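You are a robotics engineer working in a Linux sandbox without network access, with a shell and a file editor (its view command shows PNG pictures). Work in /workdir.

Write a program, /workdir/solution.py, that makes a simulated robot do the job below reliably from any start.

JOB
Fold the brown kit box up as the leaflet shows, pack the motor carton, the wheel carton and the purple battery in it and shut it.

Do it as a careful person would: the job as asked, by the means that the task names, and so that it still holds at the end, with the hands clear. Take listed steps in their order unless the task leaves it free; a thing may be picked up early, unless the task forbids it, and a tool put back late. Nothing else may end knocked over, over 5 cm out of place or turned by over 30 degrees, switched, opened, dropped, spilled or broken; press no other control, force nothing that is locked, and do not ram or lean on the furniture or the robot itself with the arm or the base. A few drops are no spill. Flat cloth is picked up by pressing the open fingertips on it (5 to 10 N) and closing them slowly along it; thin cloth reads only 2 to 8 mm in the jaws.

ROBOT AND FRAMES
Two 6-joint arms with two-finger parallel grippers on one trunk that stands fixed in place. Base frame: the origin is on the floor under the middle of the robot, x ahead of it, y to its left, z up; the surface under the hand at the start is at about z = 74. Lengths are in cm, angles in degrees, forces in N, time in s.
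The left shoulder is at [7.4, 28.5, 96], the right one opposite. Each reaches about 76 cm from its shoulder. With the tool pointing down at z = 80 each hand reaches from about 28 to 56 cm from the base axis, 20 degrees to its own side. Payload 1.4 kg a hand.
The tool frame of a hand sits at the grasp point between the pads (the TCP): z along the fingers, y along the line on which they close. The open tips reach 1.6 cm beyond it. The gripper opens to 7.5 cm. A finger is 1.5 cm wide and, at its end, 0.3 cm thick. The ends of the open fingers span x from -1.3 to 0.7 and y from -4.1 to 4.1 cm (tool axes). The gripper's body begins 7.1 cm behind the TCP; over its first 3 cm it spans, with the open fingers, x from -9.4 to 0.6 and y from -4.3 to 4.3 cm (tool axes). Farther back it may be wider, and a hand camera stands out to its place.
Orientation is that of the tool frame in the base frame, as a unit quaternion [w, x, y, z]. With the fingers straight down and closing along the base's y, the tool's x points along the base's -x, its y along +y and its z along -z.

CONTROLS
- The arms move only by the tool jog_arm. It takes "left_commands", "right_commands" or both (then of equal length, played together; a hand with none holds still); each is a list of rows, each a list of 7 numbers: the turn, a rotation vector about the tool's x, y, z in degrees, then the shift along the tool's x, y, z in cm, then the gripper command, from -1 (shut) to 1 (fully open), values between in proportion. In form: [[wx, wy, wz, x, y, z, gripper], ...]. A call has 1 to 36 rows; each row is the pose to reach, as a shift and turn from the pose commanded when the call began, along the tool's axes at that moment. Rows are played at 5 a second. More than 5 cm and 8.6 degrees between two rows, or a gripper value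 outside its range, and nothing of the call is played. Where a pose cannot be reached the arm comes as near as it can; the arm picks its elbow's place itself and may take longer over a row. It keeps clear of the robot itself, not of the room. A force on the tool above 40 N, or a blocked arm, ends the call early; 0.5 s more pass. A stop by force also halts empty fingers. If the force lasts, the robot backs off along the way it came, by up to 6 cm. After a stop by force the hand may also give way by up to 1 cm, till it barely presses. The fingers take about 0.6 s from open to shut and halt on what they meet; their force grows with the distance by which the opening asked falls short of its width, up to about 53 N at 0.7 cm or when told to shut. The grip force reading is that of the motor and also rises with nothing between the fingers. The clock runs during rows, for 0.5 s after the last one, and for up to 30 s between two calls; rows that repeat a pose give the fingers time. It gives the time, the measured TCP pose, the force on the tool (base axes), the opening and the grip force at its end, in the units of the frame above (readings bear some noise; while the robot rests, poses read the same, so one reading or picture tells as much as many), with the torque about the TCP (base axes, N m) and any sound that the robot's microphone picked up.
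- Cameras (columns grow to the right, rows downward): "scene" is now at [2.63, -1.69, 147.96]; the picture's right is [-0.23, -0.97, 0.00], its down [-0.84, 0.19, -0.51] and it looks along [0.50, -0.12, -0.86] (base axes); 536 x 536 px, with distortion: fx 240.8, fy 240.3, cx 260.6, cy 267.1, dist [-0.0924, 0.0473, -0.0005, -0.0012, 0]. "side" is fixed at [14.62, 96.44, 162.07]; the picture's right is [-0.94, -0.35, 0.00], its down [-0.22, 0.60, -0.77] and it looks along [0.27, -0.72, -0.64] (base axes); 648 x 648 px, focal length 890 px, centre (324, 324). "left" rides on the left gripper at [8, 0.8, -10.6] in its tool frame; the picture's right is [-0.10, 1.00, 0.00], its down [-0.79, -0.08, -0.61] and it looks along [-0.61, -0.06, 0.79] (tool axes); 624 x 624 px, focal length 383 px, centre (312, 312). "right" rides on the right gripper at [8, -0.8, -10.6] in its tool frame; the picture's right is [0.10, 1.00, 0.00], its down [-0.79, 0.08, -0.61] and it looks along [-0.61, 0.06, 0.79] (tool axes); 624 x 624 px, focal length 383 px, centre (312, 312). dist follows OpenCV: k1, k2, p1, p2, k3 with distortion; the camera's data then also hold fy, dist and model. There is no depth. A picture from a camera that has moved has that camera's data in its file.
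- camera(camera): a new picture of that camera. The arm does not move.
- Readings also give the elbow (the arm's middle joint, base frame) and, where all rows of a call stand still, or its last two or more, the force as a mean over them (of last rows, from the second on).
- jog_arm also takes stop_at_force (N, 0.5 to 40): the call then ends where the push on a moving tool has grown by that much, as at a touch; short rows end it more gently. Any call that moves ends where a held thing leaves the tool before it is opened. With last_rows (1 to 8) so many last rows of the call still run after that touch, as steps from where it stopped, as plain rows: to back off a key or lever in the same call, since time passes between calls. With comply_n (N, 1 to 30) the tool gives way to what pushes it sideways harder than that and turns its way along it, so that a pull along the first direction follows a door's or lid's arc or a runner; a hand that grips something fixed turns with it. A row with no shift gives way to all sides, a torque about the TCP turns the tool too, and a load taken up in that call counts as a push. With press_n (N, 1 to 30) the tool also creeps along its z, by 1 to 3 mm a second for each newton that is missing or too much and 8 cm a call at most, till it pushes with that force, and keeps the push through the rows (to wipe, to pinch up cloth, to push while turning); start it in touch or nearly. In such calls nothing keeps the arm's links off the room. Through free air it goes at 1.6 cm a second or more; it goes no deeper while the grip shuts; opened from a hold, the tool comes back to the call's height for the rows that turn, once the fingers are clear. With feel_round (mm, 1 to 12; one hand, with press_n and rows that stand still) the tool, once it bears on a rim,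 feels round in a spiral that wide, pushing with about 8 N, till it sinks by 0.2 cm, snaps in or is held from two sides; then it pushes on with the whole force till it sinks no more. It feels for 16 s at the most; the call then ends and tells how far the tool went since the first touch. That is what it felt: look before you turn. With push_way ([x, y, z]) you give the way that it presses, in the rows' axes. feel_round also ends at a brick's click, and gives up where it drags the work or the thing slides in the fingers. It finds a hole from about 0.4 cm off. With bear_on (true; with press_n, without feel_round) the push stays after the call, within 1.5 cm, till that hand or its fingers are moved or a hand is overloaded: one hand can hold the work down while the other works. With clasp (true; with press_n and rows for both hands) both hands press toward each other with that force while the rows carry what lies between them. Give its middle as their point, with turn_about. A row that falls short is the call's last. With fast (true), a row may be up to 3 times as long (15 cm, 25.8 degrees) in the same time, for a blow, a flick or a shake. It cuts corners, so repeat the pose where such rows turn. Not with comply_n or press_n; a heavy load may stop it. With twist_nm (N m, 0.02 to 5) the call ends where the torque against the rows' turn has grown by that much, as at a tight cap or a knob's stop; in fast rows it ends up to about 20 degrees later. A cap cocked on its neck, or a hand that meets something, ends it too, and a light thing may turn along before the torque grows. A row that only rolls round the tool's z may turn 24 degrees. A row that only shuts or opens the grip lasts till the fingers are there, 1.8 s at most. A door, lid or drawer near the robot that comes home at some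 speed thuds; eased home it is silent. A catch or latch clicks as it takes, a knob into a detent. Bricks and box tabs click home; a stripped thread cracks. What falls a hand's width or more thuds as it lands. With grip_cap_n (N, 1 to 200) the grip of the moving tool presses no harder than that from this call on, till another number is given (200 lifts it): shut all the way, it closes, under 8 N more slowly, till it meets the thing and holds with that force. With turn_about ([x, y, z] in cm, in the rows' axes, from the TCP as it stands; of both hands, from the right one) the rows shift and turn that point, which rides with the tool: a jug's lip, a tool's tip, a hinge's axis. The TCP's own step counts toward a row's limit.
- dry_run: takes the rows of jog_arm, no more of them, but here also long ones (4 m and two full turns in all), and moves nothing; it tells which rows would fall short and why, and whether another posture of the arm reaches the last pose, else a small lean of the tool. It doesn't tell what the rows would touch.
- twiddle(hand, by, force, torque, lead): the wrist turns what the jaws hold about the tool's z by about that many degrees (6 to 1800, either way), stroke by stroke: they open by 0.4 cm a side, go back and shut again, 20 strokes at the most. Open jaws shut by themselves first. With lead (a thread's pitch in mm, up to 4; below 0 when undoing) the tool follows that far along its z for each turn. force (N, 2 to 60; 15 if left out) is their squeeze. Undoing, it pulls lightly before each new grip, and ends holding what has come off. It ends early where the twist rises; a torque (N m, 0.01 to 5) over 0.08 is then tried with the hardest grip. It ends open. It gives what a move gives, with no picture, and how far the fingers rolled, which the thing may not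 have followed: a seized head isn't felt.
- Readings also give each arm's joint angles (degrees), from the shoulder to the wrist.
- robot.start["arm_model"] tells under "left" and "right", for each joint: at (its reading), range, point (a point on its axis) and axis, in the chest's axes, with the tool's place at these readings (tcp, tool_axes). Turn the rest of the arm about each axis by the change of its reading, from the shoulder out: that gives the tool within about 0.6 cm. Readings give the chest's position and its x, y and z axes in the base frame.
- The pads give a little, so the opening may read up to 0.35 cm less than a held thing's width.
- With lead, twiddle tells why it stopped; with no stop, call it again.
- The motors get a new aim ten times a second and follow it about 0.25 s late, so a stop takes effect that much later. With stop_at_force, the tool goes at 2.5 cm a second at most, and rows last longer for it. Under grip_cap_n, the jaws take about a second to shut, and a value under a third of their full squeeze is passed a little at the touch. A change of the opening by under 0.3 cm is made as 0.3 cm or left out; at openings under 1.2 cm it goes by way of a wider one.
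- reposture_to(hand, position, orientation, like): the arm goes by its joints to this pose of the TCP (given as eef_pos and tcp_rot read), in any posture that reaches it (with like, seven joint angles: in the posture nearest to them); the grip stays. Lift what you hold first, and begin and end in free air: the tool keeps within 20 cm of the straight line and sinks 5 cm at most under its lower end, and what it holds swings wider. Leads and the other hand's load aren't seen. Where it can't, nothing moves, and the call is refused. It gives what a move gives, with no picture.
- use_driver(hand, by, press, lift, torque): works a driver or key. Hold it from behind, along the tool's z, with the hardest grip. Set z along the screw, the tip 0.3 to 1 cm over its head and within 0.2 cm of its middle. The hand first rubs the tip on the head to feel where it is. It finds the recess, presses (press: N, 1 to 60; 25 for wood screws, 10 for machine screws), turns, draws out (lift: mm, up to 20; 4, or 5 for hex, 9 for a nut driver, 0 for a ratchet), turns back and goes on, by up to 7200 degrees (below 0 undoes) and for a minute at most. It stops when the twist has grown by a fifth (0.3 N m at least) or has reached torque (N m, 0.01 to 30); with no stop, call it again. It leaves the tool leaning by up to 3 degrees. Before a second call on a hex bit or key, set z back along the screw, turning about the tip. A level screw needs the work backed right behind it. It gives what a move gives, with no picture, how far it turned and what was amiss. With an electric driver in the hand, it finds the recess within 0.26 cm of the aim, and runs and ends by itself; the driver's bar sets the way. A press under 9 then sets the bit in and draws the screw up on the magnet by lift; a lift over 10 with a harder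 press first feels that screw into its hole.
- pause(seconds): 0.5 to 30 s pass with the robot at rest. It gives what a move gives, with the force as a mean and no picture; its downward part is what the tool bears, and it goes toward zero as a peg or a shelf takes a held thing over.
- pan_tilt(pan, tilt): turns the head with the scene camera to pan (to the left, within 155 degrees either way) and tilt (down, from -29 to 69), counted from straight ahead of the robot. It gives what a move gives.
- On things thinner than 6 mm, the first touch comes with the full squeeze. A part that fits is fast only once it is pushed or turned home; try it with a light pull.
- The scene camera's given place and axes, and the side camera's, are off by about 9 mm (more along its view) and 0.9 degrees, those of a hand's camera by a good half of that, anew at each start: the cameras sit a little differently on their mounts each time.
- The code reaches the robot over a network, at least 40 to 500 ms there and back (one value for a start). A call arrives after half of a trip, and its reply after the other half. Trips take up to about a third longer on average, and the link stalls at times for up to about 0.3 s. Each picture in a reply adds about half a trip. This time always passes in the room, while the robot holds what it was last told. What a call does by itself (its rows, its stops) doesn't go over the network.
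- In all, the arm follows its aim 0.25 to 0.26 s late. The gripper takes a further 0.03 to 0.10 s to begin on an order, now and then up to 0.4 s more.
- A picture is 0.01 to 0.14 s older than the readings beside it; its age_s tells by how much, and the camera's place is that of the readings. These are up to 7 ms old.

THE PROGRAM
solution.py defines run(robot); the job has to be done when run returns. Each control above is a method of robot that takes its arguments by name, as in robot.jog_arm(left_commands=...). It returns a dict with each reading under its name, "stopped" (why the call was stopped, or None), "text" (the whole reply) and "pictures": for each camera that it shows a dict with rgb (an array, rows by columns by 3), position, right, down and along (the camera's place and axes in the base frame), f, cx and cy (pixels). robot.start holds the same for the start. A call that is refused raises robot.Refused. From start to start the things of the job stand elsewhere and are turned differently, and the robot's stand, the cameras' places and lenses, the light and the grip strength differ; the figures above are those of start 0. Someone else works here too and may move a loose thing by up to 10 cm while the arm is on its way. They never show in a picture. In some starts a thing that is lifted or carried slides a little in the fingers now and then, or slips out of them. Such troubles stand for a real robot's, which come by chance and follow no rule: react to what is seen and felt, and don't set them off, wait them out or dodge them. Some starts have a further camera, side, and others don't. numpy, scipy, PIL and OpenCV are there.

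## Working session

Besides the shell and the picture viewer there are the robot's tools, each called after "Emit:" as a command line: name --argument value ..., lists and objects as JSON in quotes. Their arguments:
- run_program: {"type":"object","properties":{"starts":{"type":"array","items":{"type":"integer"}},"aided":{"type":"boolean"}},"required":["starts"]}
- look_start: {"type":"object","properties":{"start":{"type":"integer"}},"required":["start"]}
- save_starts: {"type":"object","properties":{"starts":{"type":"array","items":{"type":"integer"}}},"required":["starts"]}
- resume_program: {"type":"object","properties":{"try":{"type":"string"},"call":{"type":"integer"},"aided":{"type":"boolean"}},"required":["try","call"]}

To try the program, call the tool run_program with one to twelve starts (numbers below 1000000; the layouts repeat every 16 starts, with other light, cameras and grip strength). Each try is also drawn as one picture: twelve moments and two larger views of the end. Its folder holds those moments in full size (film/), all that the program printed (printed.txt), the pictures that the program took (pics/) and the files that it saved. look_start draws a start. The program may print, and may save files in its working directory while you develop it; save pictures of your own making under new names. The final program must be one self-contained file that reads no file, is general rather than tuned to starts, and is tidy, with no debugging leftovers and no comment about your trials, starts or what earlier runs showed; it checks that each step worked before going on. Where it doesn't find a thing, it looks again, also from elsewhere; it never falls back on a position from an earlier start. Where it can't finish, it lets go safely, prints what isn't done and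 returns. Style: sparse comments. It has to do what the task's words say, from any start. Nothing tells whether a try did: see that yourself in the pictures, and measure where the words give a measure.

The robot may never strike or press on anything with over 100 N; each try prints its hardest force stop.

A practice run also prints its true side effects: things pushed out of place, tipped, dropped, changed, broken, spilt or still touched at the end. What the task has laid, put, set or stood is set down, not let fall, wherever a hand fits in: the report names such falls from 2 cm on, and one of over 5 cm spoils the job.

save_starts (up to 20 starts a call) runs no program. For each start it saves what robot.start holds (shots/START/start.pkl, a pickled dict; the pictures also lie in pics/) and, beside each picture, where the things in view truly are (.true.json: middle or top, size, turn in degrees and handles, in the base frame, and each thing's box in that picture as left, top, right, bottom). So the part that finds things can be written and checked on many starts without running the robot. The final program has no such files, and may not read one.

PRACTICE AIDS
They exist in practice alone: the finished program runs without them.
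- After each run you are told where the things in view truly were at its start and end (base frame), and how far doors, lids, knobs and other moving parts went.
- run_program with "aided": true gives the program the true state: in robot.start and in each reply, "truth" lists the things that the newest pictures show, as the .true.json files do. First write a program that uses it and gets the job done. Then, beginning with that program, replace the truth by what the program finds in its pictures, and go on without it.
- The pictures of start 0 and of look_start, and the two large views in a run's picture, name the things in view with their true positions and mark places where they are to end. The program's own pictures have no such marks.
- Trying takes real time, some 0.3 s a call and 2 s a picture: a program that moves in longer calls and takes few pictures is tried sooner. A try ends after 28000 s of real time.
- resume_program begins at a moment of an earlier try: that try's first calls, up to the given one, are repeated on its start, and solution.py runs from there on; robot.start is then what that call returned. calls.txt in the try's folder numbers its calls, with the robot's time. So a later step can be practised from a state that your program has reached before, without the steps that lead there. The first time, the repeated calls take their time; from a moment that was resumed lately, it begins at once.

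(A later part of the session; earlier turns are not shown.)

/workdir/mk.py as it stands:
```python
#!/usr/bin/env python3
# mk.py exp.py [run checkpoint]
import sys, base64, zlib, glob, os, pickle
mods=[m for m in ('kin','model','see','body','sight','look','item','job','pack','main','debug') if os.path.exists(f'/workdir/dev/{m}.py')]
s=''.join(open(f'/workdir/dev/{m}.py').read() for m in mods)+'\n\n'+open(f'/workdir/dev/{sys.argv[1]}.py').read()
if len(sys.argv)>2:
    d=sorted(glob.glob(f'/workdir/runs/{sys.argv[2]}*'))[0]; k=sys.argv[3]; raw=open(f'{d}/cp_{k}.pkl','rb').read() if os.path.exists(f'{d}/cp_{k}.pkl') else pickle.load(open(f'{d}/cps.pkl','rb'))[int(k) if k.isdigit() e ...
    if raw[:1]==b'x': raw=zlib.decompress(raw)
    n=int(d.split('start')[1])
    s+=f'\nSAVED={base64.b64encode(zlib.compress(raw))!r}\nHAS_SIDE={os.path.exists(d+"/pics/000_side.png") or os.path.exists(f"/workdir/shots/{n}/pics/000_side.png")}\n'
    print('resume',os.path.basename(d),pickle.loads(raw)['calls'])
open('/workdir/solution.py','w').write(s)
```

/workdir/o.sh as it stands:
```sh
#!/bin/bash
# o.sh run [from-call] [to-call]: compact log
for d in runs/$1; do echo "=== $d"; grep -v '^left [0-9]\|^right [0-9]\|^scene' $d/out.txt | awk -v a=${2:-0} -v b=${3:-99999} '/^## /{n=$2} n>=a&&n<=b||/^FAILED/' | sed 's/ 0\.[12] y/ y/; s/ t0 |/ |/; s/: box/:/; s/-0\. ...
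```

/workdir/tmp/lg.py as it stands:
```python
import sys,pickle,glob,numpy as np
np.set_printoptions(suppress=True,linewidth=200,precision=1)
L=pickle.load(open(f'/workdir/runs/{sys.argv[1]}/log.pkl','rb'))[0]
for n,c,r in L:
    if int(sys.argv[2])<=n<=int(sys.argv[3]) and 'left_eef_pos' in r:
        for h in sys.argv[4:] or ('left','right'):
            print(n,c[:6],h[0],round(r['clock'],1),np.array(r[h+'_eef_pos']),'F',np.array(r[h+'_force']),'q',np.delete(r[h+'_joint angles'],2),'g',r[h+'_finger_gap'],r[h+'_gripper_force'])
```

Emit:
run_program --starts '[1039,1055,1071,1087,1103]' --aided true

```text
start 1039: the program ran to its end; ended at 212 s after 71 calls; force stops 0; side effects: none; picture: runs/172_start1039/film.png
truly, at the start (base frame, cm): brown kit box middle [44.2, 9.1, 74.1], turned 148.0 degrees; motor carton middle [54.3, -29.5, 75.9], turned -44.0 degrees; brown kit box inside top [44.1, 8.9, 74.3], turned 148.0 degrees; wheel carton middle [48.9, -34.6, 75.6], turned -44.0 degrees; purple battery middle [43.5, -39.8, 75.2], turned -49.0 degrees; brown kit box right back ear middle [28.6, 5.8, 74.1], turned to 0.0 degrees (shut 90.0, open 0.0); brown kit box right lid wing middle [23.6, -3.9, 74.1], turned to 0.0 degrees (shut 90.0, open 0.0); brown kit box back wall middle [38.3, -0.3, 74.1], turned to -0.0 degrees (shut 90.0, open 0.0); brown kit box lid middle [32.7, -9.3, 74.1], turned to -0.0 degrees (shut 90.0, open 0.0); brown kit box lid flap middle [27.4, -17.8, 74.1], turned to 0.0 degrees (shut 90.0, open 0.0); brown kit box right side middle [34.4, 15.2, 74.1], turned to 0.0 degrees (shut 90.0, open 0.0); blue parts tray middle [48.9, -34.6, 74.6], turned -46.0 degrees; brown kit box left lid wing middle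 [41.5, -15.1, 74.1], turned to 0.0 degrees (shut 90.0, open 0.0); brown kit box left back ear middle [48.2, -6.4, 74.1], turned to 0.0 degrees (shut 90.0, open 0.0); brown kit box right front ear middle [40.4, 24.7, 74.1], turned to -0.0 degrees (shut 90.0, open 0.0); brown kit box left side middle [54.0, 2.9, 74.1], turned to 0.0 degrees (shut 90.0, open 0.0)
truly, at the end (base frame, cm): brown kit box middle [40.9, 12.2, 74.1], turned 0.0 degrees; motor carton middle [54.3, -29.5, 75.9], turned -44.0 degrees; brown kit box inside top [40.9, 12.4, 74.3], turned 0.0 degrees; wheel carton middle [48.9, -34.6, 75.6], turned -44.0 degrees; purple battery middle [43.5, -39.8, 75.2], turned -49.0 degrees; brown kit box left front ear middle [29.3, 1.0, 74.2], turned to 0.1 degrees (shut 90.0, open 0.0); brown kit box left lid wing middle [30.3, 34.2, 74.2], turned to 0.2 degrees (shut 90.0, open 0.0); brown kit box inner wall middle [40.9, -4.3, 74.2], turned to 0.0 degrees (shut 90.0, open 0.0); brown kit box wall top middle [40.9, -1.6, 74.2], turned to 0.1 degrees (shut 90.0, open 0.0); brown kit box front wall middle [40.9, 1.2, 74.2], turned to 0.0 degrees (shut 90.0, open 0.0); brown kit box left back ear middle [29.3, 23.3, 74.2], turned to 0.2 degrees (shut 90.0, open 0.0); brown kit box lid middle [40.9, 33.9, 74.1], turned to 0.0 degrees (shut 90.0, open 0.0); brown kit box back wall middle [40.9, 23.3, 74.1], turned to -0.0 degrees (shut 90.0, open 0.0); brown kit box left side middle [29.3, 12.2, 74.2], turned to 0.4 degrees (shut 90.0, open 0.0); brown kit box lid flap middle [40.9, 44.0, 74.2], turned to 0.2 degrees (shut 90.0, open 0.0); brown kit box right lid wing middle [51.4, 34.2, 74.2], turned to 0.2 degrees (shut 90.0, open 0.0)
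truly, parts that move: brown kit box right back ear turns from 90 (shut) to 0 (open) degrees: 0 at the start, -0.2 to 0.6 on the way, 0.6 at the end; brown kit box right lid wing turns from 90 (shut) to 0 (open) degrees: 0 at the start, -0.1 to 0.2 on the way, 0.2 at the end; brown kit box back wall turns from 90 (shut) to 0 (open) degrees: -0 at the start, -0.1 to -0 on the way, -0 at the end; brown kit box lid turns from 90 (shut) to 0 (open) degrees: -0 at the start, -0 to 0.1 on the way, 0 at the end; brown kit box lid flap turns from 90 (shut) to 0 (open) degrees: 0 at the start, 0 to 0.2 on the way, 0.2 at the end; brown kit box right side turns from 90 (shut) to 0 (open) degrees: 0 at the start, -0.1 to 0.2 on the way, 0.2 at the end; brown kit box left lid wing turns from 90 (shut) to 0 (open) degrees: 0 at the start, 0 to 0.2 on the way, 0.2 at the end; brown kit box left back ear turns from 90 (shut) to 0 (open) degrees: 0 at the start, 0 to 0.2 on the way, 0.2 at the end

start 1055: the program ran to its end; ended at 184 s after 55 calls; force stops 0; side effects: none; picture: runs/172_start1055/film.png
truly, at the start (base frame, cm): brown kit box middle [44.2, 9.1, 74.1], turned 148.0 degrees; motor carton middle [54.3, -29.5, 75.9], turned -44.0 degrees; brown kit box inside top [44.1, 8.9, 74.3], turned 148.0 degrees; wheel carton middle [48.9, -34.6, 75.6], turned -44.0 degrees; purple battery middle [43.5, -39.8, 75.2], turned -49.0 degrees; brown kit box right back ear middle [28.6, 5.8, 74.1], turned to 0.0 degrees (shut 90.0, open 0.0); brown kit box right lid wing middle [23.6, -3.9, 74.1], turned to 0.0 degrees (shut 90.0, open 0.0); brown kit box back wall middle [38.3, -0.3, 74.1], turned to -0.0 degrees (shut 90.0, open 0.0); brown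 kit box lid flap middle [27.4, -17.8, 74.1], turned to 0.0 degrees (shut 90.0, open 0.0); brown kit box lid middle [32.7, -9.3, 74.1], turned to -0.0 degrees (shut 90.0, open 0.0); brown kit box right side middle [34.4, 15.2, 74.1], turned to 0.0 degrees (shut 90.0, open 0.0); brown kit box left lid wing middle [41.5, -15.1, 74.1], turned to 0.0 degrees (shut 90.0, open 0.0); brown kit box left back ear middle [48.2, -6.4, 74.1], turned to 0.0 degrees (shut 90.0, open 0.0); blue parts tray middle [48.9, -34.6, 74.6], turned -46.0 degrees; brown kit box right front ear middle [40.4, 24.7, 74.1], turned to -0.0 degrees (shut 90.0, open 0.0); brown kit box left side middle [54.0, 2.9, 74.1], turned to 0.0 degrees (shut 90.0, open 0.0)
truly, at the end (base frame, cm): brown kit box middle [41.2, 11.3, 74.2], turned 5.0 degrees; motor carton middle [54.3, -29.5, 75.9], turned -44.0 degrees; brown kit box inside top [41.2, 11.5, 74.3], turned 5.0 degrees; wheel carton middle [48.9, -34.6, 75.6], turned -44.0 degrees; purple battery middle [43.5, -39.8, 75.2], turned -49.0 degrees; brown kit box lid flap middle [38.3, 42.9, 74.2], turned to 0.3 degrees (shut 90.0, open 0.0); brown kit box left lid wing middle [28.7, 32.2, 74.2], turned to 0.4 degrees (shut 90.0, open 0.0); brown kit box lid middle [39.2, 32.8, 74.1], turned to 0.0 degrees (shut 90.0, open 0.0); blue parts tray middle [48.9, -34.6, 74.6], turned -46.0 degrees; brown kit box left back ear middle [28.7, 21.2, 74.2], turned to 0.2 degrees (shut 90.0, open 0.0); brown kit box right lid wing middle [49.7, 34.1, 74.2], turned to 0.2 degrees (shut 90.0, open 0.0); brown kit box back wall middle [40.2, 22.3, 74.2], turned to -0.0 degrees (shut 90.0, open 0.0); brown kit box right back ear middle [51.7, 23.3, 74.2],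 turned to 0.2 degrees (shut 90.0, open 0.0); brown kit box inner wall middle [42.7, -5.2, 74.2], turned to -0.0 degrees (shut 90.0, open 0.0); brown kit box left front ear middle [30.7, -1.0, 74.2], turned to 0.2 degrees (shut 90.0, open 0.0); brown kit box left side middle [29.7, 10.2, 74.2], turned to 0.2 degrees (shut 90.0, open 0.0)
truly, parts that move: brown kit box right back ear turns from 90 (shut) to 0 (open) degrees: 0 at the start, 0 to 0.2 on the way, 0.2 at the end; brown kit box right lid wing turns from 90 (shut) to 0 (open) degrees: 0 at the start, 0 to 0.2 on the way, 0.2 at the end; brown kit box back wall turns from 90 (shut) to 0 (open) degrees: -0 at the start, -0.1 to -0 on the way, -0 at the end; brown kit box lid flap turns from 90 (shut) to 0 (open) degrees: 0 at the start, 0 to 0.3 on the way, 0.3 at the end; brown kit box lid turns from 90 (shut) to 0 (open) degrees: -0 at the start, -0 to 0.1 on the way, 0 at the end; brown kit box right side turns from 90 (shut) to 0 (open) degrees: 0 at the start, 0 to 0.1 on the way, 0.1 at the end; brown kit box left lid wing turns from 90 (shut) to 0 (open) degrees: 0 at the start, 0 to 0.4 on the way, 0.4 at the end; brown kit box left back ear turns from 90 (shut) to 0 (open) degrees: 0 at the start, 0 to 0.2 on the way, 0.2 at the end

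start 1071: the program ran to its end; ended at 186 s after 55 calls; force stops 0; side effects: none; picture: runs/172_start1071/film.png
truly, at the start (base frame, cm): brown kit box middle [44.2, 9.1, 74.1], turned 148.0 degrees; motor carton middle [54.3, -29.5, 75.9], turned -44.0 degrees; brown kit box inside top [44.1, 8.9, 74.3], turned 148.0 degrees; wheel carton middle [48.9, -34.6, 75.6], turned -44.0 degrees; purple battery middle [43.5, -39.8, 75.2], turned -49.0 degrees; brown kit box right back ear middle [28.6, 5.8, 74.1], turned to 0.0 degrees (shut 90.0, open 0.0); brown kit box lid flap middle [27.4, -17.8, 74.1], turned to 0.0 degrees (shut 90.0, open 0.0); brown kit box right lid wing middle [23.6, -3.9, 74.1], turned to 0.0 degrees (shut 90.0, open 0.0); brown kit box back wall middle [38.3, -0.3, 74.1], turned to -0.0 degrees (shut 90.0, open 0.0); brown kit box right side middle [34.4, 15.2, 74.1], turned to 0.0 degrees (shut 90.0, open 0.0); brown kit box left lid wing middle [41.5, -15.1, 74.1], turned to 0.0 degrees (shut 90.0, open 0.0); brown kit box lid middle [32.7, -9.3, 74.1], turned to -0.0 degrees (shut 90.0, open 0.0); blue parts tray middle [48.9, -34.6, 74.6], turned -46.0 degrees; brown kit box left back ear middle [48.2, -6.4, 74.1], turned to 0.0 degrees (shut 90.0, open 0.0); brown kit box right front ear middle [40.4, 24.7, 74.1], turned to -0.0 degrees (shut 90.0, open 0.0); brown kit box left side middle [54.0, 2.9, 74.1], turned to 0.0 degrees (shut 90.0, open 0.0)
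truly, at the end (base frame, cm): brown kit box middle [40.9, 13.5, 74.2], turned 4.0 degrees; motor carton middle [54.3, -29.5, 75.9], turned -44.0 degrees; brown kit box inside top [40.9, 13.7, 74.3], turned 4.0 degrees; wheel carton middle [48.9, -34.6, 75.6], turned -44.0 degrees; purple battery middle [43.5, -39.8, 75.2], turned -49.0 degrees; brown kit box left lid wing middle [28.9, 34.7, 74.2], turned to 0.3 degrees (shut 90.0, open 0.0); brown kit box lid flap middle [38.8, 45.1, 74.2], turned to 0.1 degrees (shut 90.0, open 0.0); brown kit box lid middle [39.5, 35.1, 74.1], turned to 0.0 degrees (shut 90.0, open 0.0); brown kit box left back ear middle [28.7, 23.7, 74.2], turned to 0.3 degrees (shut 90.0, open 0.0); blue parts tray middle [48.9, -34.6, 74.6], turned -46.0 degrees; brown kit box back wall middle [40.2, 24.5, 74.2], turned to -0.1 degrees (shut 90.0, open 0.0); brown kit box right lid wing middle [50.0, 36.1, 74.2], turned to 0.2 degrees (shut 90.0, open 0.0); brown kit box right back ear middle [51.7, 25.3, 74.2], turned to 0.1 degrees (shut 90.0, open 0.0); brown kit box left side middle [29.4, 12.7, 74.2], turned to 0.2 degrees (shut 90.0, open 0.0); brown kit box inner wall middle [42.1, -3.0, 74.2], turned to 0.0 degrees (shut 90.0, open 0.0); brown kit box left front ear middle [30.2, 1.5, 74.2], turned to 0.1 degrees (shut 90.0, open 0.0)
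truly, parts that move: brown kit box right back ear turns from 90 (shut) to 0 (open) degrees: 0 at the start, 0 to 0.1 on the way, 0.1 at the end; brown kit box lid flap turns from 90 (shut) to 0 (open) degrees: 0 at the start, 0 to 0.1 on the way, 0.1 at the end; brown kit box right lid wing turns from 90 (shut) to 0 (open) degrees: 0 at the start, 0 to 0.2 on the way, 0.2 at the end; brown kit box back wall turns from 90 (shut) to 0 (open) degrees: -0 at the start, -0.1 to -0 on the way, -0.1 at the end; brown kit box right side turns from 90 (shut) to 0 (open) degrees: 0 at the start, 0 to 0.1 on the way, 0.1 at the end; brown kit box left lid wing turns from 90 (shut) to 0 (open) degrees: 0 at the start, 0 to 0.3 on the way, 0.3 at the end; brown kit box lid turns from 90 (shut) to 0 (open) degrees: -0 at the start, -0 to 0.1 on the way, 0 at the end; brown kit box left back ear turns from 90 (shut) to 0 (open) degrees: 0 at the start, 0 to 0.3 on the way, 0.3 at the end

start 1087: the program ran to its end; ended at 166 s after 55 calls; force stops 0; side effects: none; picture: runs/172_start1087/film.png
truly, at the start (base frame, cm): brown kit box middle [44.2, 9.1, 74.1], turned 148.0 degrees; motor carton middle [54.3, -29.5, 75.9], turned -44.0 degrees; brown kit box inside top [44.1, 8.9, 74.3], turned 148.0 degrees; wheel carton middle [48.9, -34.6, 75.6], turned -44.0 degrees; purple battery middle [43.5, -39.8, 75.2], turned -49.0 degrees; brown kit box right back ear middle [28.6, 5.8, 74.1], turned to 0.0 degrees (shut 90.0, open 0.0); brown kit box right lid wing middle [23.6, -3.9, 74.1], turned to 0.0 degrees (shut 90.0, open 0.0); brown kit box back wall middle [38.3, -0.3, 74.1], turned to -0.0 degrees (shut 90.0, open 0.0); brown kit box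 right side middle [34.4, 15.2, 74.1], turned to 0.0 degrees (shut 90.0, open 0.0); brown kit box lid middle [32.7, -9.3, 74.1], turned to -0.0 degrees (shut 90.0, open 0.0); brown kit box lid flap middle [27.4, -17.8, 74.1], turned to 0.0 degrees (shut 90.0, open 0.0); brown kit box left lid wing middle [41.5, -15.1, 74.1], turned to 0.0 degrees (shut 90.0, open 0.0); brown kit box left back ear middle [48.2, -6.4, 74.1], turned to 0.0 degrees (shut 90.0, open 0.0); brown kit box right front ear middle [40.4, 24.7, 74.1], turned to -0.0 degrees (shut 90.0, open 0.0); brown kit box front wall middle [50.1, 18.5, 74.1], turned to -0.0 degrees (shut 90.0, open 0.0); brown kit box left side middle [54.0, 2.9, 74.1], turned to 0.0 degrees (shut 90.0, open 0.0)
truly, at the end (base frame, cm): brown kit box middle [41.5, 12.6, 74.1], turned 4.0 degrees; motor carton middle [54.3, -29.5, 75.9], turned -44.0 degrees; brown kit box inside top [41.5, 12.8, 74.3], turned 4.0 degrees; wheel carton middle [48.9, -34.6, 75.6], turned -44.0 degrees; purple battery middle [43.5, -39.8, 75.2], turned -49.0 degrees; brown kit box left lid wing middle [29.4, 33.8, 74.2], turned to 0.2 degrees (shut 90.0, open 0.0); brown kit box lid flap middle [39.3, 44.3, 74.2], turned to 0.4 degrees (shut 90.0, open 0.0); brown kit box lid middle [40.0, 34.2, 74.1], turned to -0.0 degrees (shut 90.0, open 0.0); brown kit box left back ear middle [29.2, 22.8, 74.2], turned to 0.1 degrees (shut 90.0, open 0.0); blue parts tray middle [48.9, -34.6, 74.6], turned -46.0 degrees; brown kit box back wall middle [40.7, 23.7, 74.1], turned to -0.0 degrees (shut 90.0, open 0.0); brown kit box right lid wing middle [50.5, 35.3, 74.2], turned to 0.2 degrees (shut 90.0, open 0.0); brown kit box right back ear middle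 [52.3, 24.5, 74.2], turned to 0.3 degrees (shut 90.0, open 0.0); brown kit box left side middle [30.0, 11.8, 74.2], turned to 0.1 degrees (shut 90.0, open 0.0); brown kit box inner wall middle [42.7, -3.8, 74.2], turned to 0.0 degrees (shut 90.0, open 0.0); brown kit box left front ear middle [30.8, 0.6, 74.2], turned to 0.4 degrees (shut 90.0, open 0.0)
truly, parts that move: brown kit box right back ear turns from 90 (shut) to 0 (open) degrees: 0 at the start, 0 to 0.3 on the way, 0.3 at the end; brown kit box right lid wing turns from 90 (shut) to 0 (open) degrees: 0 at the start, 0 to 0.2 on the way, 0.2 at the end; brown kit box back wall turns from 90 (shut) to 0 (open) degrees: -0 at the start, -0.1 to 0.1 on the way, -0 at the end; brown kit box right side turns from 90 (shut) to 0 (open) degrees: 0 at the start, 0 to 0.2 on the way, 0.2 at the end; brown kit box lid turns from 90 (shut) to 0 (open) degrees: -0 at the start, -0.1 to 0.1 on the way, -0 at the end; brown kit box lid flap turns from 90 (shut) to 0 (open) degrees: 0 at the start, 0 to 0.4 on the way, 0.4 at the end; brown kit box left lid wing turns from 90 (shut) to 0 (open) degrees: 0 at the start, 0 to 0.2 on the way, 0.2 at the end; brown kit box left back ear turns from 90 (shut) to 0 (open) degrees: 0 at the start, -0.1 to 0.1 on the way, 0.1 at the end

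start 1103: the program ran to its end; ended at 198 s after 67 calls; force stops 0; side effects: none; picture: runs/172_start1103/film.png
truly, at the start (base frame, cm): brown kit box middle [44.2, 9.1, 74.1], turned 148.0 degrees; motor carton middle [54.3, -29.5, 75.9], turned -44.0 degrees; brown kit box inside top [44.1, 8.9, 74.3], turned 148.0 degrees; wheel carton middle [48.9, -34.6, 75.6], turned -44.0 degrees; purple battery middle [43.5, -39.8, 75.2], turned -49.0 degrees; brown kit box right back ear middle [28.6, 5.8, 74.1], turned to 0.0 degrees (shut 90.0, open 0.0); brown kit box right lid wing middle [23.6, -3.9, 74.1], turned to 0.0 degrees (shut 90.0, open 0.0); brown kit box back wall middle [38.3, -0.3, 74.1], turned to -0.0 degrees (shut 90.0, open 0.0); brown kit box lid flap middle [27.4, -17.8, 74.1], turned to 0.0 degrees (shut 90.0, open 0.0); brown kit box right side middle [34.4, 15.2, 74.1], turned to 0.0 degrees (shut 90.0, open 0.0); brown kit box left lid wing middle [41.5, -15.1, 74.1], turned to 0.0 degrees (shut 90.0, open 0.0); brown kit box lid middle [32.7, -9.3, 74.1], turned to -0.0 degrees (shut 90.0, open 0.0); blue parts tray middle [48.9, -34.6, 74.6], turned -46.0 degrees; brown kit box left back ear middle [48.2, -6.4, 74.1], turned to 0.0 degrees (shut 90.0, open 0.0); brown kit box right front ear middle [40.4, 24.7, 74.1], turned to -0.0 degrees (shut 90.0, open 0.0); brown kit box left side middle [54.0, 2.9, 74.1], turned to 0.0 degrees (shut 90.0, open 0.0)
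truly, at the end (base frame, cm): brown kit box middle [40.9, 12.6, 74.1], turned 0.0 degrees; motor carton middle [54.3, -29.5, 75.9], turned -44.0 degrees; brown kit box inside top [40.9, 12.8, 74.3], turned 0.0 degrees; wheel carton middle [48.9, -34.6, 75.6], turned -44.0 degrees; brown kit box left front ear middle [29.4, 1.2, 74.2], turned to 0.1 degrees (shut 90.0, open 0.0); brown kit box left lid wing middle [30.2, 34.4, 74.2], turned to 0.1 degrees (shut 90.0, open 0.0); brown kit box inner wall middle [41.0, -3.9, 74.2], turned to 0.0 degrees (shut 90.0, open 0.0); brown kit box wall top middle [41.0, -1.2, 74.2], turned to 0.2 degrees (shut 90.0, open 0.0); brown kit box front wall middle [41.0, 1.5, 74.2], turned to 0.0 degrees (shut 90.0, open 0.0); brown kit box lid middle [40.7, 34.2, 74.1], turned to -0.0 degrees (shut 90.0, open 0.0); brown kit box left back ear middle [29.3, 23.5, 74.2], turned to 0.2 degrees (shut 90.0, open 0.0); brown kit box back wall middle [40.8, 23.7, 74.1], turned to 0.0 degrees (shut 90.0, open 0.0); brown kit box left side middle [29.3, 12.5, 74.2], turned to 0.1 degrees (shut 90.0, open 0.0); brown kit box lid flap middle [40.6, 44.3, 74.2], turned to 0.2 degrees (shut 90.0, open 0.0); brown kit box right lid wing middle [51.3, 34.6, 74.2], turned to 0.2 degrees (shut 90.0, open 0.0); brown kit box right front ear middle [52.5, 1.4, 74.2], turned to 0.0 degrees (shut 90.0, open 0.0)
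truly, parts that move: brown kit box right back ear turns from 90 (shut) to 0 (open) degrees: 0 at the start, -0.1 to 0.2 on the way, 0.2 at the end; brown kit box right lid wing turns from 90 (shut) to 0 (open) degrees: 0 at the start, 0 to 0.2 on the way, 0.2 at the end; brown kit box back wall turns from 90 (shut) to 0 (open) degrees: -0 at the start, -0 to 0.3 on the way, 0 at the end; brown kit box lid flap turns from 90 (shut) to 0 (open) degrees: 0 at the start, 0 to 0.2 on the way, 0.2 at the end; brown kit box right side turns from 90 (shut) to 0 (open) degrees: 0 at the start, 0 to 0.3 on the way, 0.3 at the end; brown kit box left lid wing turns from 90 (shut) to 0 (open) degrees: 0 at the start, 0 to 0.1 on the way, 0.1 at the end; brown kit box lid turns from 90 (shut) to 0 (open) degrees: -0 at the start, -0.5 to 0.1 on the way, -0 at the end; brown kit box left back ear turns from 90 (shut) to 0 (open) degrees: 0 at the start, 0 to 0.2 on the way, 0.2 at the end
```

```bash
cd /workdir && for s in 1039 1055 1071 1087 1103; do echo "-- $s"; grep -E "^## [0-9]+ (drag|start)|^box|true|TRUE" runs/172_start$s/out.txt 2>/dev/null | head -0; ls runs/172_start$s | tr '\n' ' '; echo; done; ./o.sh 172_start1039 | cut -c1-170 | head -70
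```

```text
-- 1039
calls.txt cps.pkl film film.png log.pkl out.txt pics pics.pkl printed.txt solution.py 
-- 1055
calls.txt cps.pkl film film.png log.pkl out.txt pics pics.pkl printed.txt solution.py 
-- 1071
calls.txt cps.pkl film film.png log.pkl out.txt pics pics.pkl printed.txt solution.py 
-- 1087
calls.txt cps.pkl film film.png log.pkl out.txt pics pics.pkl printed.txt solution.py 
-- 1103
calls.txt cps.pkl film film.png log.pkl out.txt pics pics.pkl printed.txt solution.py 
=== runs/172_start1039
[5 15s] dragged: -2.3 1.8 y4 |  | l 9.4,-10.9,0.2 e 0.2,-0.5,-0.1 F -0,0,-7 g 0/44 | r -7.3,13.9,0.9 e -0.8,-0.3,0.6 F 3,-1,-12 g 0/42
[10 33s] dragged: -1.3 0.5 y8 |  | l 8.8,-11.0,0.4 e 0.8,-1.0,0.1 F -1,0,-8 g 0/42 | r -8.5,9.1,1.0 e -0.3,-0.6,0.7 F 2,0,-11 g 0/44
[15 51s] dragged: -0.3 -0.7 y8 |  | l 10.3,12.5,0.2 e 0.6,-0.3,-0.1 F -0,-0,-7 g 0/44 | r -8.4,9.1,1.1 e 0.3,-0.5,0.8 F 2,1,-11 g 0/44
[20 70s] dragged: -1.4 -1.9 y1 |  | l 10.6,12.5,0.1 e 0.9,-0.3,-0.2 F -1,1,-5 g 0/44 | r -9.6,-8.3,1.0 e 0.8,0.1,0.7 F 0,2,-13 g 0/45
[25 87s] dragged: 0.1 -1.7 y10 |  | l 5.5,24.1,0.2 e 0.2,0.5,-0.1 F -0,-1,-7 g 0/44 | r -3.7,-5.7,1.1 e 1.0,-0,0.8 F -1,2,-12 g 0/44
[30 103s] dragged: 0.1 -1.7 y8 |  | l 4.3,23.9,0.1 e -0.3,0.1,-0.2 F -0,-0,-6 g 0/43 | r -3.2,-5.9,1.1 e 1.0,0.1,0.8 F -1,2,-11 g 0/45
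edge 23.5 end -57.5 foot [200.  200.  200.   69.5  69.5  69.5 200.  200.  200.  200. ] [array([-1.1,  0.4,  0.5,  3.3, -1.6, -0.6]), array([ 0.6,  0.3,  0.3,  3.9,  1.1, 
gauge [-1.85 -0.02  0.01]
## 60 drag [38.5 12.   0. ]
[62 200s] dragged: 0.5 0.2 y0 |  | l 6.1,24.5,0.1 e 1.4,0.3,-0.2 F -2,0,-5 g 0/40 | r -3.4,-5.4,0.3 e 0.4,0.3,0 F -0,0,-8 g 0/43
[71 211s] look q 1.36 at [39.3 12.2  0. ] moved [0.8 0.2 0. ] 
## 71 start far side
peak MB 237 cpu 17
```

```bash
cd /workdir && ./mk.py e77 && echo ok
```

```text
ok
```

Emit:
run_program --starts '[146,147,151,154]' --aided true

```text
start 146: the program ran to its end; ended at 322 s after 95 calls; force stops 0; side effects: none; picture: runs/173_start146/film.png
truly, at the start (base frame, cm): brown kit box middle [49.2, 17.0, 74.1], turned 1.0 degrees; motor carton middle [49.7, -8.0, 75.9], turned 0.0 degrees; brown kit box inside top [49.2, 17.2, 74.3], turned 1.0 degrees; wheel carton middle [49.5, -15.5, 75.6], turned 0.0 degrees; purple battery middle [49.3, -23.0, 75.2], turned -5.0 degrees; brown kit box left side middle [37.7, 16.8, 74.1], turned to 0.0 degrees (shut 90.0, open 0.0); brown kit box left back ear middle [37.4, 27.8, 74.1], turned to 0.0 degrees (shut 90.0, open 0.0); brown kit box back wall middle [49.0, 28.1, 74.1], turned to -0.0 degrees (shut 90.0, open 0.0); blue parts tray middle [49.5, -15.5, 74.6], turned -2.0 degrees; brown kit box left front ear middle [37.9, 5.5, 74.1], turned to -0.0 degrees (shut 90.0, open 0.0); brown kit box left lid wing middle [38.2, 38.7, 74.1], turned to 0.0 degrees (shut 90.0, open 0.0); brown kit box front wall middle [49.5, 6.0, 74.1], turned to -0.0 degrees (shut 90.0, open 0.0); brown kit box lid middle [48.7, 38.7, 74.1], turned to 0.0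 degrees (shut 90.0, open 0.0); brown kit box inner wall middle [49.6, 0.5, 74.1], turned to 0.0 degrees (shut 90.0, open 0.0); brown kit box wall top middle [49.5, 3.2, 74.1], turned to -0.0 degrees (shut 90.0, open 0.0); brown kit box right side middle [60.8, 17.3, 74.1], turned to 0.0 degrees (shut 90.0, open 0.0)
truly, at the end (base frame, cm): brown kit box middle [37.8, 16.3, 74.2], turned -2.0 degrees; motor carton middle [55.3, -9.4, 75.9], turned -15.0 degrees; brown kit box inside top [37.8, 16.5, 74.3], turned -2.0 degrees; wheel carton middle [53.1, -16.5, 75.6], turned -15.0 degrees; purple battery middle [50.9, -23.7, 75.2], turned -21.0 degrees; brown kit box left lid wing middle [28.2, 38.7, 74.2], turned to 0.2 degrees (shut 90.0, open 0.0); brown kit box lid middle [38.7, 37.9, 74.1], turned to 0.0 degrees (shut 90.0, open 0.0); brown kit box lid flap middle [39.2, 48.0, 74.2], turned to 0.3 degrees (shut 90.0, open 0.0); brown kit box left back ear middle [26.8, 27.8, 74.2], turned to 0.3 degrees (shut 90.0, open 0.0); brown kit box back wall middle [38.3, 27.4, 74.2], turned to -0.0 degrees (shut 90.0, open 0.0); brown kit box right lid wing middle [49.3, 37.8, 74.2], turned to 0.3 degrees (shut 90.0, open 0.0); brown kit box left side middle [26.2, 16.8, 74.2], turned to 0.3 degrees (shut 90.0, open 0.0); brown kit box right back ear middle [49.8, 26.8, 74.2], turned to 0.2 degrees (shut 90.0, open 0.0); blue parts tray middle [53.2, -16.6, 74.6], turned -18.0 degrees; brown kit box right side middle [49.4, 15.8, 74.2], turned to 0.1 degrees (shut 90.0, open 0.0); brown kit box inner wall middle [37.1, -0.2, 74.2], turned to 0.0 degrees (shut 90.0, open 0.0)
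truly, parts that move: brown kit box left side turns from 90 (shut) to 0 (open) degrees: 0 at the start, 0 to 0.3 on the way, 0.3 at the end; brown kit box left back ear turns from 90 (shut) to 0 (open) degrees: 0 at the start, 0 to 0.3 on the way, 0.3 at the end; brown kit box back wall turns from 90 (shut) to 0 (open) degrees: -0 at the start, -0.1 to 0.1 on the way, -0 at the end; brown kit box left front ear turns from 90 (shut) to 0 (open) degrees: -0 at the start, -0 to 0.2 on the way, 0.1 at the end; brown kit box left lid wing turns from 90 (shut) to 0 (open) degrees: 0 at the start, 0 to 0.5 on the way, 0.2 at the end; brown kit box front wall turns from 90 (shut) to 0 (open) degrees: -0 at the start, -0.1 to 0.1 on the way, 0 at the end; brown kit box lid turns from 90 (shut) to 0 (open) degrees: 0 at the start, -0.1 to 0.1 on the way, 0 at the end; brown kit box inner wall turns from 90 (shut) to 0 (open) degrees: 0 at the start, 0 to 0 on the way, 0 at the end

start 147: the program ran to its end; ended at 381 s after 133 calls; force stops 0; side effects: none; picture: runs/173_start147/film.png
truly, at the start (base frame, cm): brown kit box middle [38.3, 10.3, 74.1], turned 4.0 degrees; motor carton middle [39.7, -20.1, 75.9], turned 8.0 degrees; brown kit box inside top [38.3, 10.5, 74.3], turned 4.0 degrees; wheel carton middle [40.4, -27.6, 75.6], turned 8.0 degrees; purple battery middle [41.2, -35.0, 75.2], turned 3.0 degrees; brown kit box left side middle [26.8, 9.6, 74.1], turned to 0.0 degrees (shut 90.0, open 0.0); brown kit box left front ear middle [27.5, -1.6, 74.1], turned to -0.0 degrees (shut 90.0, open 0.0); blue parts tray middle [40.4, -27.6, 74.6], turned 6.0 degrees; brown kit box front wall middle [39.0, -0.7, 74.1], turned to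 -0.0 degrees (shut 90.0, open 0.0); brown kit box left back ear middle [26.1, 20.6, 74.1], turned to 0.0 degrees (shut 90.0, open 0.0); brown kit box wall top middle [39.1, -3.5, 74.1], turned to -0.0 degrees (shut 90.0, open 0.0); brown kit box inner wall middle [39.3, -6.1, 74.1], turned to 0.0 degrees (shut 90.0, open 0.0); brown kit box back wall middle [37.6, 21.4, 74.1], turned to -0.0 degrees (shut 90.0, open 0.0); brown kit box right side middle [49.8, 11.1, 74.1], turned to 0.0 degrees (shut 90.0, open 0.0); brown kit box right front ear middle [50.5, -0.2, 74.1], turned to -0.0 degrees (shut 90.0, open 0.0); brown kit box left lid wing middle [26.4, 31.6, 74.1], turned to 0.0 degrees (shut 90.0, open 0.0)
truly, at the end (base frame, cm): brown kit box middle [39.1, 12.9, 74.1], turned 5.0 degrees; motor carton middle [39.7, -20.1, 75.9], turned 8.0 degrees; brown kit box inside top [39.1, 13.1, 74.3], turned 5.0 degrees; wheel carton middle [40.4, -27.6, 75.6], turned 8.0 degrees; purple battery middle [41.2, -35.0, 75.2], turned 3.0 degrees; brown kit box left front ear middle [28.5, 0.8, 74.2], turned to 0.5 degrees (shut 90.0, open 0.0); brown kit box left lid wing middle [26.8, 33.9, 74.2], turned to 0.5 degrees (shut 90.0, open 0.0); brown kit box lid middle [37.3, 34.5, 74.1], turned to 0.0 degrees (shut 90.0, open 0.0); brown kit box wall top middle [40.3, -0.8, 74.2], turned to 0.7 degrees (shut 90.0, open 0.0); brown kit box inner wall middle [40.5, -3.5, 74.2], turned to -0.0 degrees (shut 90.0, open 0.0); brown kit box front wall middle [40.0, 1.9, 74.2], turned to 0.1 degrees (shut 90.0, open 0.0); brown kit box left back ear middle [26.7, 23.0, 74.2], turned to 0.4 degrees (shut 90.0, open 0.0); brown kit box back wall middle [38.2, 24.0, 74.1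], turned to -0.0 degrees (shut 90.0, open 0.0); brown kit box lid flap middle [36.5, 44.6, 74.2], turned to 0.5 degrees (shut 90.0, open 0.0); brown kit box left side middle [27.6, 12.0, 74.2], turned to 0.1 degrees (shut 90.0, open 0.0); brown kit box right lid wing middle [47.8, 35.7, 74.2], turned to 0.1 degrees (shut 90.0, open 0.0)
truly, parts that move: brown kit box left side turns from 90 (shut) to 0 (open) degrees: 0 at the start, -0.1 to 0.3 on the way, 0.1 at the end; brown kit box left front ear turns from 90 (shut) to 0 (open) degrees: -0 at the start, -0 to 0.5 on the way, 0.5 at the end; brown kit box front wall turns from 90 (shut) to 0 (open) degrees: -0 at the start, -0.1 to 0.1 on the way, 0.1 at the end; brown kit box left back ear turns from 90 (shut) to 0 (open) degrees: 0 at the start, -0.3 to 1.3 on the way, 0.4 at the end; brown kit box wall top turns from 90 (shut) to 0 (open) degrees: -0 at the start, -0 to 0.7 on the way, 0.7 at the end; brown kit box inner wall turns from 90 (shut) to 0 (open) degrees: 0 at the start, 0 to 0 on the way, -0 at the end; brown kit box back wall turns from 90 (shut) to 0 (open) degrees: -0 at the start, -0.1 to 0.2 on the way, -0 at the end; brown kit box right side turns from 90 (shut) to 0 (open) degrees: 0 at the start, 0 to 0.2 on the way, 0.1 at the end

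start 151: the program ran to its end; ended at 385 s after 119 calls; force stops 0; side effects: none; picture: runs/173_start151/film.png
truly, at the start (base frame, cm): brown kit box middle [40.4, 7.0, 74.1], turned -10.0 degrees; motor carton middle [48.2, -26.7, 75.9], turned -36.0 degrees; brown kit box inside top [40.4, 7.2, 74.3], turned -10.0 degrees; wheel carton middle [43.6, -32.7, 75.6], turned -36.0 degrees; purple battery middle [39.0, -38.6, 75.2], turned -41.0 degrees; brown kit box left side middle [29.0, 9.0, 74.1], turned to 0.0 degrees (shut 90.0, open 0.0); brown kit box left front ear middle [27.0, -2.1, 74.1], turned to -0.0 degrees (shut 90.0, open 0.0); brown kit box left back ear middle [30.9, 19.9, 74.1], turned to 0.0 degrees (shut 90.0, open 0.0); brown kit box front wall middle [38.4, -3.9, 74.1], turned to -0.0 degrees (shut 90.0, open 0.0); blue parts tray middle [43.6, -32.7, 74.6], turned -38.0 degrees; brown kit box wall top middle [38.0, -6.6, 74.1], turned to -0.0 degrees (shut 90.0, open 0.0); brown kit box inner wall middle [37.5, -9.2, 74.1], turned to 0.0 degrees (shut 90.0, open 0.0); brown kit box back wall middle [42.3, 17.9, 74.1], turned to -0.0 degrees (shut 90.0, open 0.0); brown kit box right side middle [51.8, 5.0, 74.1], turned to 0.0 degrees (shut 90.0, open 0.0); brown kit box right front ear middle [49.8, -6.0, 74.1], turned to -0.0 degrees (shut 90.0, open 0.0); brown kit box left lid wing middle [33.7, 30.5, 74.1], turned to 0.0 degrees (shut 90.0, open 0.0)
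truly, at the end (base frame, cm): brown kit box middle [39.3, 12.2, 74.2], turned 1.0 degrees; motor carton middle [48.2, -26.7, 75.9], turned -36.0 degrees; brown kit box inside top [39.3, 12.4, 74.3], turned 1.0 degrees; wheel carton middle [43.6, -32.7, 75.6], turned -36.0 degrees; purple battery middle [39.0, -38.6, 75.2], turned -41.0 degrees; brown kit box left front ear middle [28.0, 0.7, 74.2], turned to 0.1 degrees (shut 90.0, open 0.0); brown kit box left lid wing middle [28.1, 33.9, 74.2], turned to 0.3 degrees (shut 90.0, open 0.0); brown kit box wall top middle [39.6, -1.6, 74.2], turned to 0.1 degrees (shut 90.0, open 0.0); brown kit box inner wall middle [39.7, -4.3, 74.2], turned to 0.2 degrees (shut 90.0, open 0.0); brown kit box lid middle [38.7, 33.9, 74.1], turned to 0.0 degrees (shut 90.0, open 0.0); brown kit box front wall middle [39.6, 1.2, 74.2], turned to 0.0 degrees (shut 90.0, open 0.0); brown kit box left back ear middle [27.4, 23.0, 74.2], turned to 0.4 degrees (shut 90.0, open 0.0); brown kit box back wall middle [39.0, 23.3, 74.1], turned to -0.0 degrees (shut 90.0, open 0.0); brown kit box lid flap middle [38.5, 44.0, 74.2], turned to 0.3 degrees (shut 90.0, open 0.0); brown kit box left side middle [27.7, 11.9, 74.2], turned to 0.2 degrees (shut 90.0, open 0.0); brown kit box right lid wing middle [49.3, 34.4, 74.2], turned to 0.1 degrees (shut 90.0, open 0.0)
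truly, parts that move: brown kit box left side turns from 90 (shut) to 0 (open) degrees: 0 at the start, 0 to 0.2 on the way, 0.2 at the end; brown kit box left front ear turns from 90 (shut) to 0 (open) degrees: -0 at the start, -0 to 0.2 on the way, 0.1 at the end; brown kit box left back ear turns from 90 (shut) to 0 (open) degrees: 0 at the start, 0 to 0.4 on the way, 0.4 at the end; brown kit box front wall turns from 90 (shut) to 0 (open) degrees: -0 at the start, -0.2 to 0.2 on the way, 0 at the end; brown kit box wall top turns from 90 (shut) to 0 (open) degrees: -0 at the start, -0 to 0.5 on the way, 0.1 at the end; brown kit box inner wall turns from 90 (shut) to 0 (open) degrees: 0 at the start, 0 to 0.2 on the way, 0.2 at the end; brown kit box back wall turns from 90 (shut) to 0 (open) degrees: -0 at the start, -0 to 0.3 on the way, -0 at the end; brown kit box right side turns from 90 (shut) to 0 (open) degrees: 0 at the start, 0 to 0.2 on the way, 0.2 at the end

start 154: the program ran to its end; ended at 339 s after 108 calls; force stops 0; side effects: none; picture: runs/173_start154/film.png
truly, at the start (base frame, cm): brown kit box middle [38.6, 7.5, 74.1], turned -8.0 degrees; motor carton middle [35.8, -18.6, 75.9], turned -16.0 degrees; brown kit box inside top [38.7, 7.7, 74.3], turned -8.0 degrees; wheel carton middle [33.5, -25.8, 75.6], turned -16.0 degrees; purple battery middle [31.2, -32.9, 75.2], turned -21.0 degrees; blue parts tray middle [33.5, -25.8, 74.6], turned -18.0 degrees; brown kit box left side middle [27.2, 9.1, 74.1], turned to 0.0 degrees (shut 90.0, open 0.0); brown kit box inner wall middle [36.4, -8.8, 74.1], turned to 0.0 degrees (shut 90.0, open 0.0); brown kit box left front ear middle [25.7, -2.1, 74.1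], turned to -0.0 degrees (shut 90.0, open 0.0); brown kit box wall top middle [36.8, -6.2, 74.1], turned to -0.0 degrees (shut 90.0, open 0.0); brown kit box front wall middle [37.1, -3.5, 74.1], turned to -0.0 degrees (shut 90.0, open 0.0); brown kit box left back ear middle [28.7, 20.0, 74.1], turned to 0.0 degrees (shut 90.0, open 0.0); brown kit box back wall middle [40.1, 18.5, 74.1], turned to -0.0 degrees (shut 90.0, open 0.0); brown kit box right front ear middle [48.6, -5.2, 74.1], turned to -0.0 degrees (shut 90.0, open 0.0); brown kit box right side middle [50.1, 6.0, 74.1], turned to 0.0 degrees (shut 90.0, open 0.0); brown kit box left lid wing middle [31.1, 30.7, 74.1], turned to 0.0 degrees (shut 90.0, open 0.0)
truly, at the end (base frame, cm): brown kit box middle [37.0, 13.6, 74.2], turned -5.0 degrees; motor carton middle [35.8, -18.6, 75.9], turned -16.0 degrees; brown kit box inside top [37.0, 13.7, 74.3], turned -5.0 degrees; wheel carton middle [33.5, -25.8, 75.6], turned -16.0 degrees; purple battery middle [31.2, -32.9, 75.2], turned -21.0 degrees; brown kit box left lid wing middle [28.2, 36.3, 74.2], turned to 0.2 degrees (shut 90.0, open 0.0); blue parts tray middle [33.5, -25.8, 74.6], turned -18.0 degrees; brown kit box lid flap middle [39.5, 45.2, 74.2], turned to 0.4 degrees (shut 90.0, open 0.0); brown kit box lid middle [38.7, 35.1, 74.1], turned to 0.0 degrees (shut 90.0, open 0.0); brown kit box left back ear middle [26.3, 25.5, 74.2], turned to 0.2 degrees (shut 90.0, open 0.0); brown kit box back wall middle [37.8, 24.6, 74.2], turned to -0.0 degrees (shut 90.0, open 0.0); brown kit box right lid wing middle [49.2, 34.6, 74.2], turned to 0.4 degrees (shut 90.0, open 0.0); brown kit box left side middle [25.4, 14.5, 74.2], turned to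 0.2 degrees (shut 90.0, open 0.0); brown kit box right back ear middle [49.3, 23.6, 74.2], turned to 0.4 degrees (shut 90.0, open 0.0); brown kit box inner wall middle [35.6, -2.9, 74.2], turned to -0.2 degrees (shut 90.0, open 0.0); brown kit box wall top middle [35.8, -0.2, 74.2], turned to -0.0 degrees (shut 90.0, open 0.0)
truly, parts that move: brown kit box left side turns from 90 (shut) to 0 (open) degrees: 0 at the start, 0 to 0.2 on the way, 0.2 at the end; brown kit box inner wall turns from 90 (shut) to 0 (open) degrees: 0 at the start, -0.3 to 0 on the way, -0.2 at the end; brown kit box left front ear turns from 90 (shut) to 0 (open) degrees: -0 at the start, -0 to 0.1 on the way, 0.1 at the end; brown kit box wall top turns from 90 (shut) to 0 (open) degrees: -0 at the start, -0.2 to 0.3 on the way, -0 at the end; brown kit box front wall turns from 90 (shut) to 0 (open) degrees: -0 at the start, -1 to 0.6 on the way, 0.1 at the end; brown kit box left back ear turns from 90 (shut) to 0 (open) degrees: 0 at the start, 0 to 0.2 on the way, 0.2 at the end; brown kit box back wall turns from 90 (shut) to 0 (open) degrees: -0 at the start, -0 to 0.1 on the way, -0 at the end; brown kit box right front ear turns from 90 (shut) to 0 (open) degrees: -0 at the start, -0 to 0.3 on the way, 0.3 at the end
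```

```bash
cd /workdir && ./mk.py e54 && ./o.sh 171_start1030 40 75 | cut -c1-200; python3 tmp/lg.py 171_start1030 64 69 left | cut -c1-220
```

```text
=== runs/171_start1030
## 49 raise side right
[52 151s] sweep: | l 10.0,2.7,3.9 e 1.1,0.2,0.2 F -2,-0,1 g 2.4/1
[62 161s] look q 1.40 at [39.2 14.4  5. ] moved [-0.2  0.1  0.2] RS 48 RBE 34
## 62 bend side right
   !! 67 stopped in row 3 (left hand): the force on the tool passed its limit at 40 N (the readings are from after the stop)
bend side right: stopped in row 3 (left hand): the force on the tool passed its limit at 40 N (the readings are from after the stop)
[77 184s] look q 1.42 at [36.4 14.7  6.1] moved [-2.8  0.3  1.1] WT -6 RS 47 RBE 35
64 jog_ar l 170.4 [51.3 16.6 84. ] F [-7.8  2.2  0.1] q [ 17.2  48.2  67.   59.2  78.  -68.8] g 6.76 0.1
65 jog_ar l 172.4 [51.1 16.6 77.2] F [-0.4 -0.3  1.7] q [ 17.   53.7  72.9  48.5  77.6 -68.8] g 6.76 0.0
66 jog_ar l 173.7 [51.2 16.6 77.2] F [-1.2 -0.1  1.5] q [ 17.1  53.8  72.9  48.2  77.6 -68.8] g 4.26 0.0
67 jog_ar l 174.8 [49.8 16.7 78.4] F [-0.6 -0.3  0.1] q [ 17.3  50.   77.2  48.   77.3 -68.1] g 0.21 55.0
68 jog_ar l 176.7 [49.5 17.9 83. ] F [-0.2 -0.7 -1.7] q [ 16.   45.3  74.6  56.2  77.3 -69.2] g 1.72 0.0
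69 repost l 177.6 [49.5 19.8 86.7] F [ 0.4  0.5 -1.5] q [ 13.7  42.6  70.5  63.6  77.4 -71. ] g 1.72 0.1
```

```bash
cd /workdir && sed -n '/^def raise_side/,/^def tow/p' dev/job.py | head -120
```

```text
def raise_side(body, box, side):
    """Sweeps a started side wall up with a pad against its edge, far enough to be gripped."""
    hand, name = OTHER[side], side + ' side'
    s = SIDE[hand]
    c = Crease(box, name, 2.5 * s, 4.8)
    first = box.angles[name]
    depth = min(c.at(first)[2], 1.3)

    def aim(a):
        gap = np.interp(a, (20, 45, 70), (6, 3.2, 2.4))
        R = rot(c.t, -4 if s > 0 else -12) @ leaning(hand, 32, np.interp(a, (20, 60), (8, 16)) if s > 0 else 0)
        slope = min(np.interp(a - first, (0, 12), (-25 if first < 16 else -5, 14)), 90 - a)
        force = c.way(180 - slope) * np.interp(a, (25, 50, 90, 110), (8, 6.5, 6.5, 7.5))
        return box.aim(c.at(a) - Z * np.interp(a, (40, 90), (depth, 1.3)), R,
                       gap, force, V(0.6, np.sign(R[:, 1] @ c.n) * gap / 2, 1.6))
    hold = holder(box, OTHER[hand], -5 * s, -2.2 * s, 38, -25 if s > 0 else -5)
    beside = aim(first).eased(0.7 * box.R @ c.n)
    land(body, hand, [beside.shifted(Z), beside], hold)
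    angles = np.r_[first, first, np.arange(first, 45, 4), np.arange(50, 111, 10), 110, 110]
    push(body, hand, [aim(a) for a in angles] + [aim(95).eased()], hold, step=0.9)
    state(body, box, 'sweep', hand)  #DEV
    body.go(**{hand: [aim(a).eased() for a in (80, 65, 50)]})
    leave(body)
    box.angles[name] = 50


def wall_grip(box, side, angle, v=7.9, lean=22, tilt=0.0, hand='left'):
    """A hand shut on a side wall, with the floor tilted up about the near crease."""
    wall, near = Crease(box, side + ' side', v, 4.8), Crease(box, 'left side', v, 4.8)
    foot = near.o + rot(wall.t, tilt) @ (wall.o - near.o)
    return box.aim(foot + wall.way(angle) * 2.3,
                   rot(wall.t, angle - 90) @ leaning(hand, lean), 0, -2 * Z, V(0.6, 0, 1.6))


def take_wall(body, box, side, angle, hand='left', **where):
    """The jaws come down astride a leaning wall and draw it upright; only under a force limit do they follow it that
    far."""
    grip, now = wall_grip(box, side, angle, hand=hand, **where), box.angles[side + ' side']
    out, low = 4.8 * cos(now), max(4.8 * sin(now) - 2.5, 0.6)
    around = grip.eased(box.R @ V(-SIDE[side] * (out / 2 - 2.3 * cos(angle) - 0.1),
                                  0, low - 2.3)).but(gap=abs(out) + 3.5)
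    body.swing(**{OTHER[hand]: overlook(box, OTHER[hand]).shifted(0, -9 * SIDE[hand], 0)})
    body.swing(**{hand: around.shifted(7 * Z)})
    body.go(**{hand: around}, step=1)
    body.go(**{hand: around.but(gap=abs(out) + 1)}, rows=2)
    body.go(**{hand: grip}, hold=3, grip_cap_n=50)
    body.go(**{hand: grip}, grip_cap_n=200)
    state(body, box, 'pinched', hand)  #DEV
    if not pinching(body, hand):
        raise Trouble(f'the {side} side was missed')
    return grip


def set_crease(body, seconds=30):
    """A crease that is held shut for a while springs back less."""
    body.call('pause', seconds=seconds)


def bend_side(body, box, side):
    """Bends a side wall far over with the wrist, so that it springs back to upright. The box is turned as the wrist
    needs it."""
    hand, top = OTHER[side], 152 + 2 * SIDE[side]
    arm, where = body.arm[hand], dict(hand=hand, v=2.5 * SIDE[hand], lean=10 if hand == 'left' else 41)

    def roll(change):
        b = box.moved(*(box.place + change))
        grips = (wall_grip(b, side, a, **where).but(F=-4 * Z) for a in np.arange(top - 64, top + 1, 4))
        fits = not change.any() or body.table.gap(b.place, (-14, -19),
                                                  (10, 34)) > 0 and b.place[0] > body.table.edge + 7
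        return list(itertools.takewhile(lambda grip: arm.free(grip, 3), grips)) if fits else []
    changes = [V(x, 0, yaw) for x, yaw in itertools.product((0, -2, 2, 4), (0, -4, -8, -12, -16, 5))]
    over = max(map(roll, sorted(changes, key=lambda c: abs(c) @ (1, 0, 0.4))), key=len)
    upright = take_wall(body, box, side, 88, **where)
    body.go(**{hand: [upright, *over]}, hold=2)
    state(body, box, f'over {top - 68 + 4 * len(over):.0f}', hand)  #DEV
    set_crease(body)
    state(body, box, 'held', hand)  #DEV
    body.go(**{hand: [*over[::-1], upright]})
    let_go(body, hand, 3.5)
    box.angles.update({side + ' side': 88, side + ' front ear': -15, side + ' back ear': -15 if side == 'left' else -4})


def tow(body, box, goal):
```

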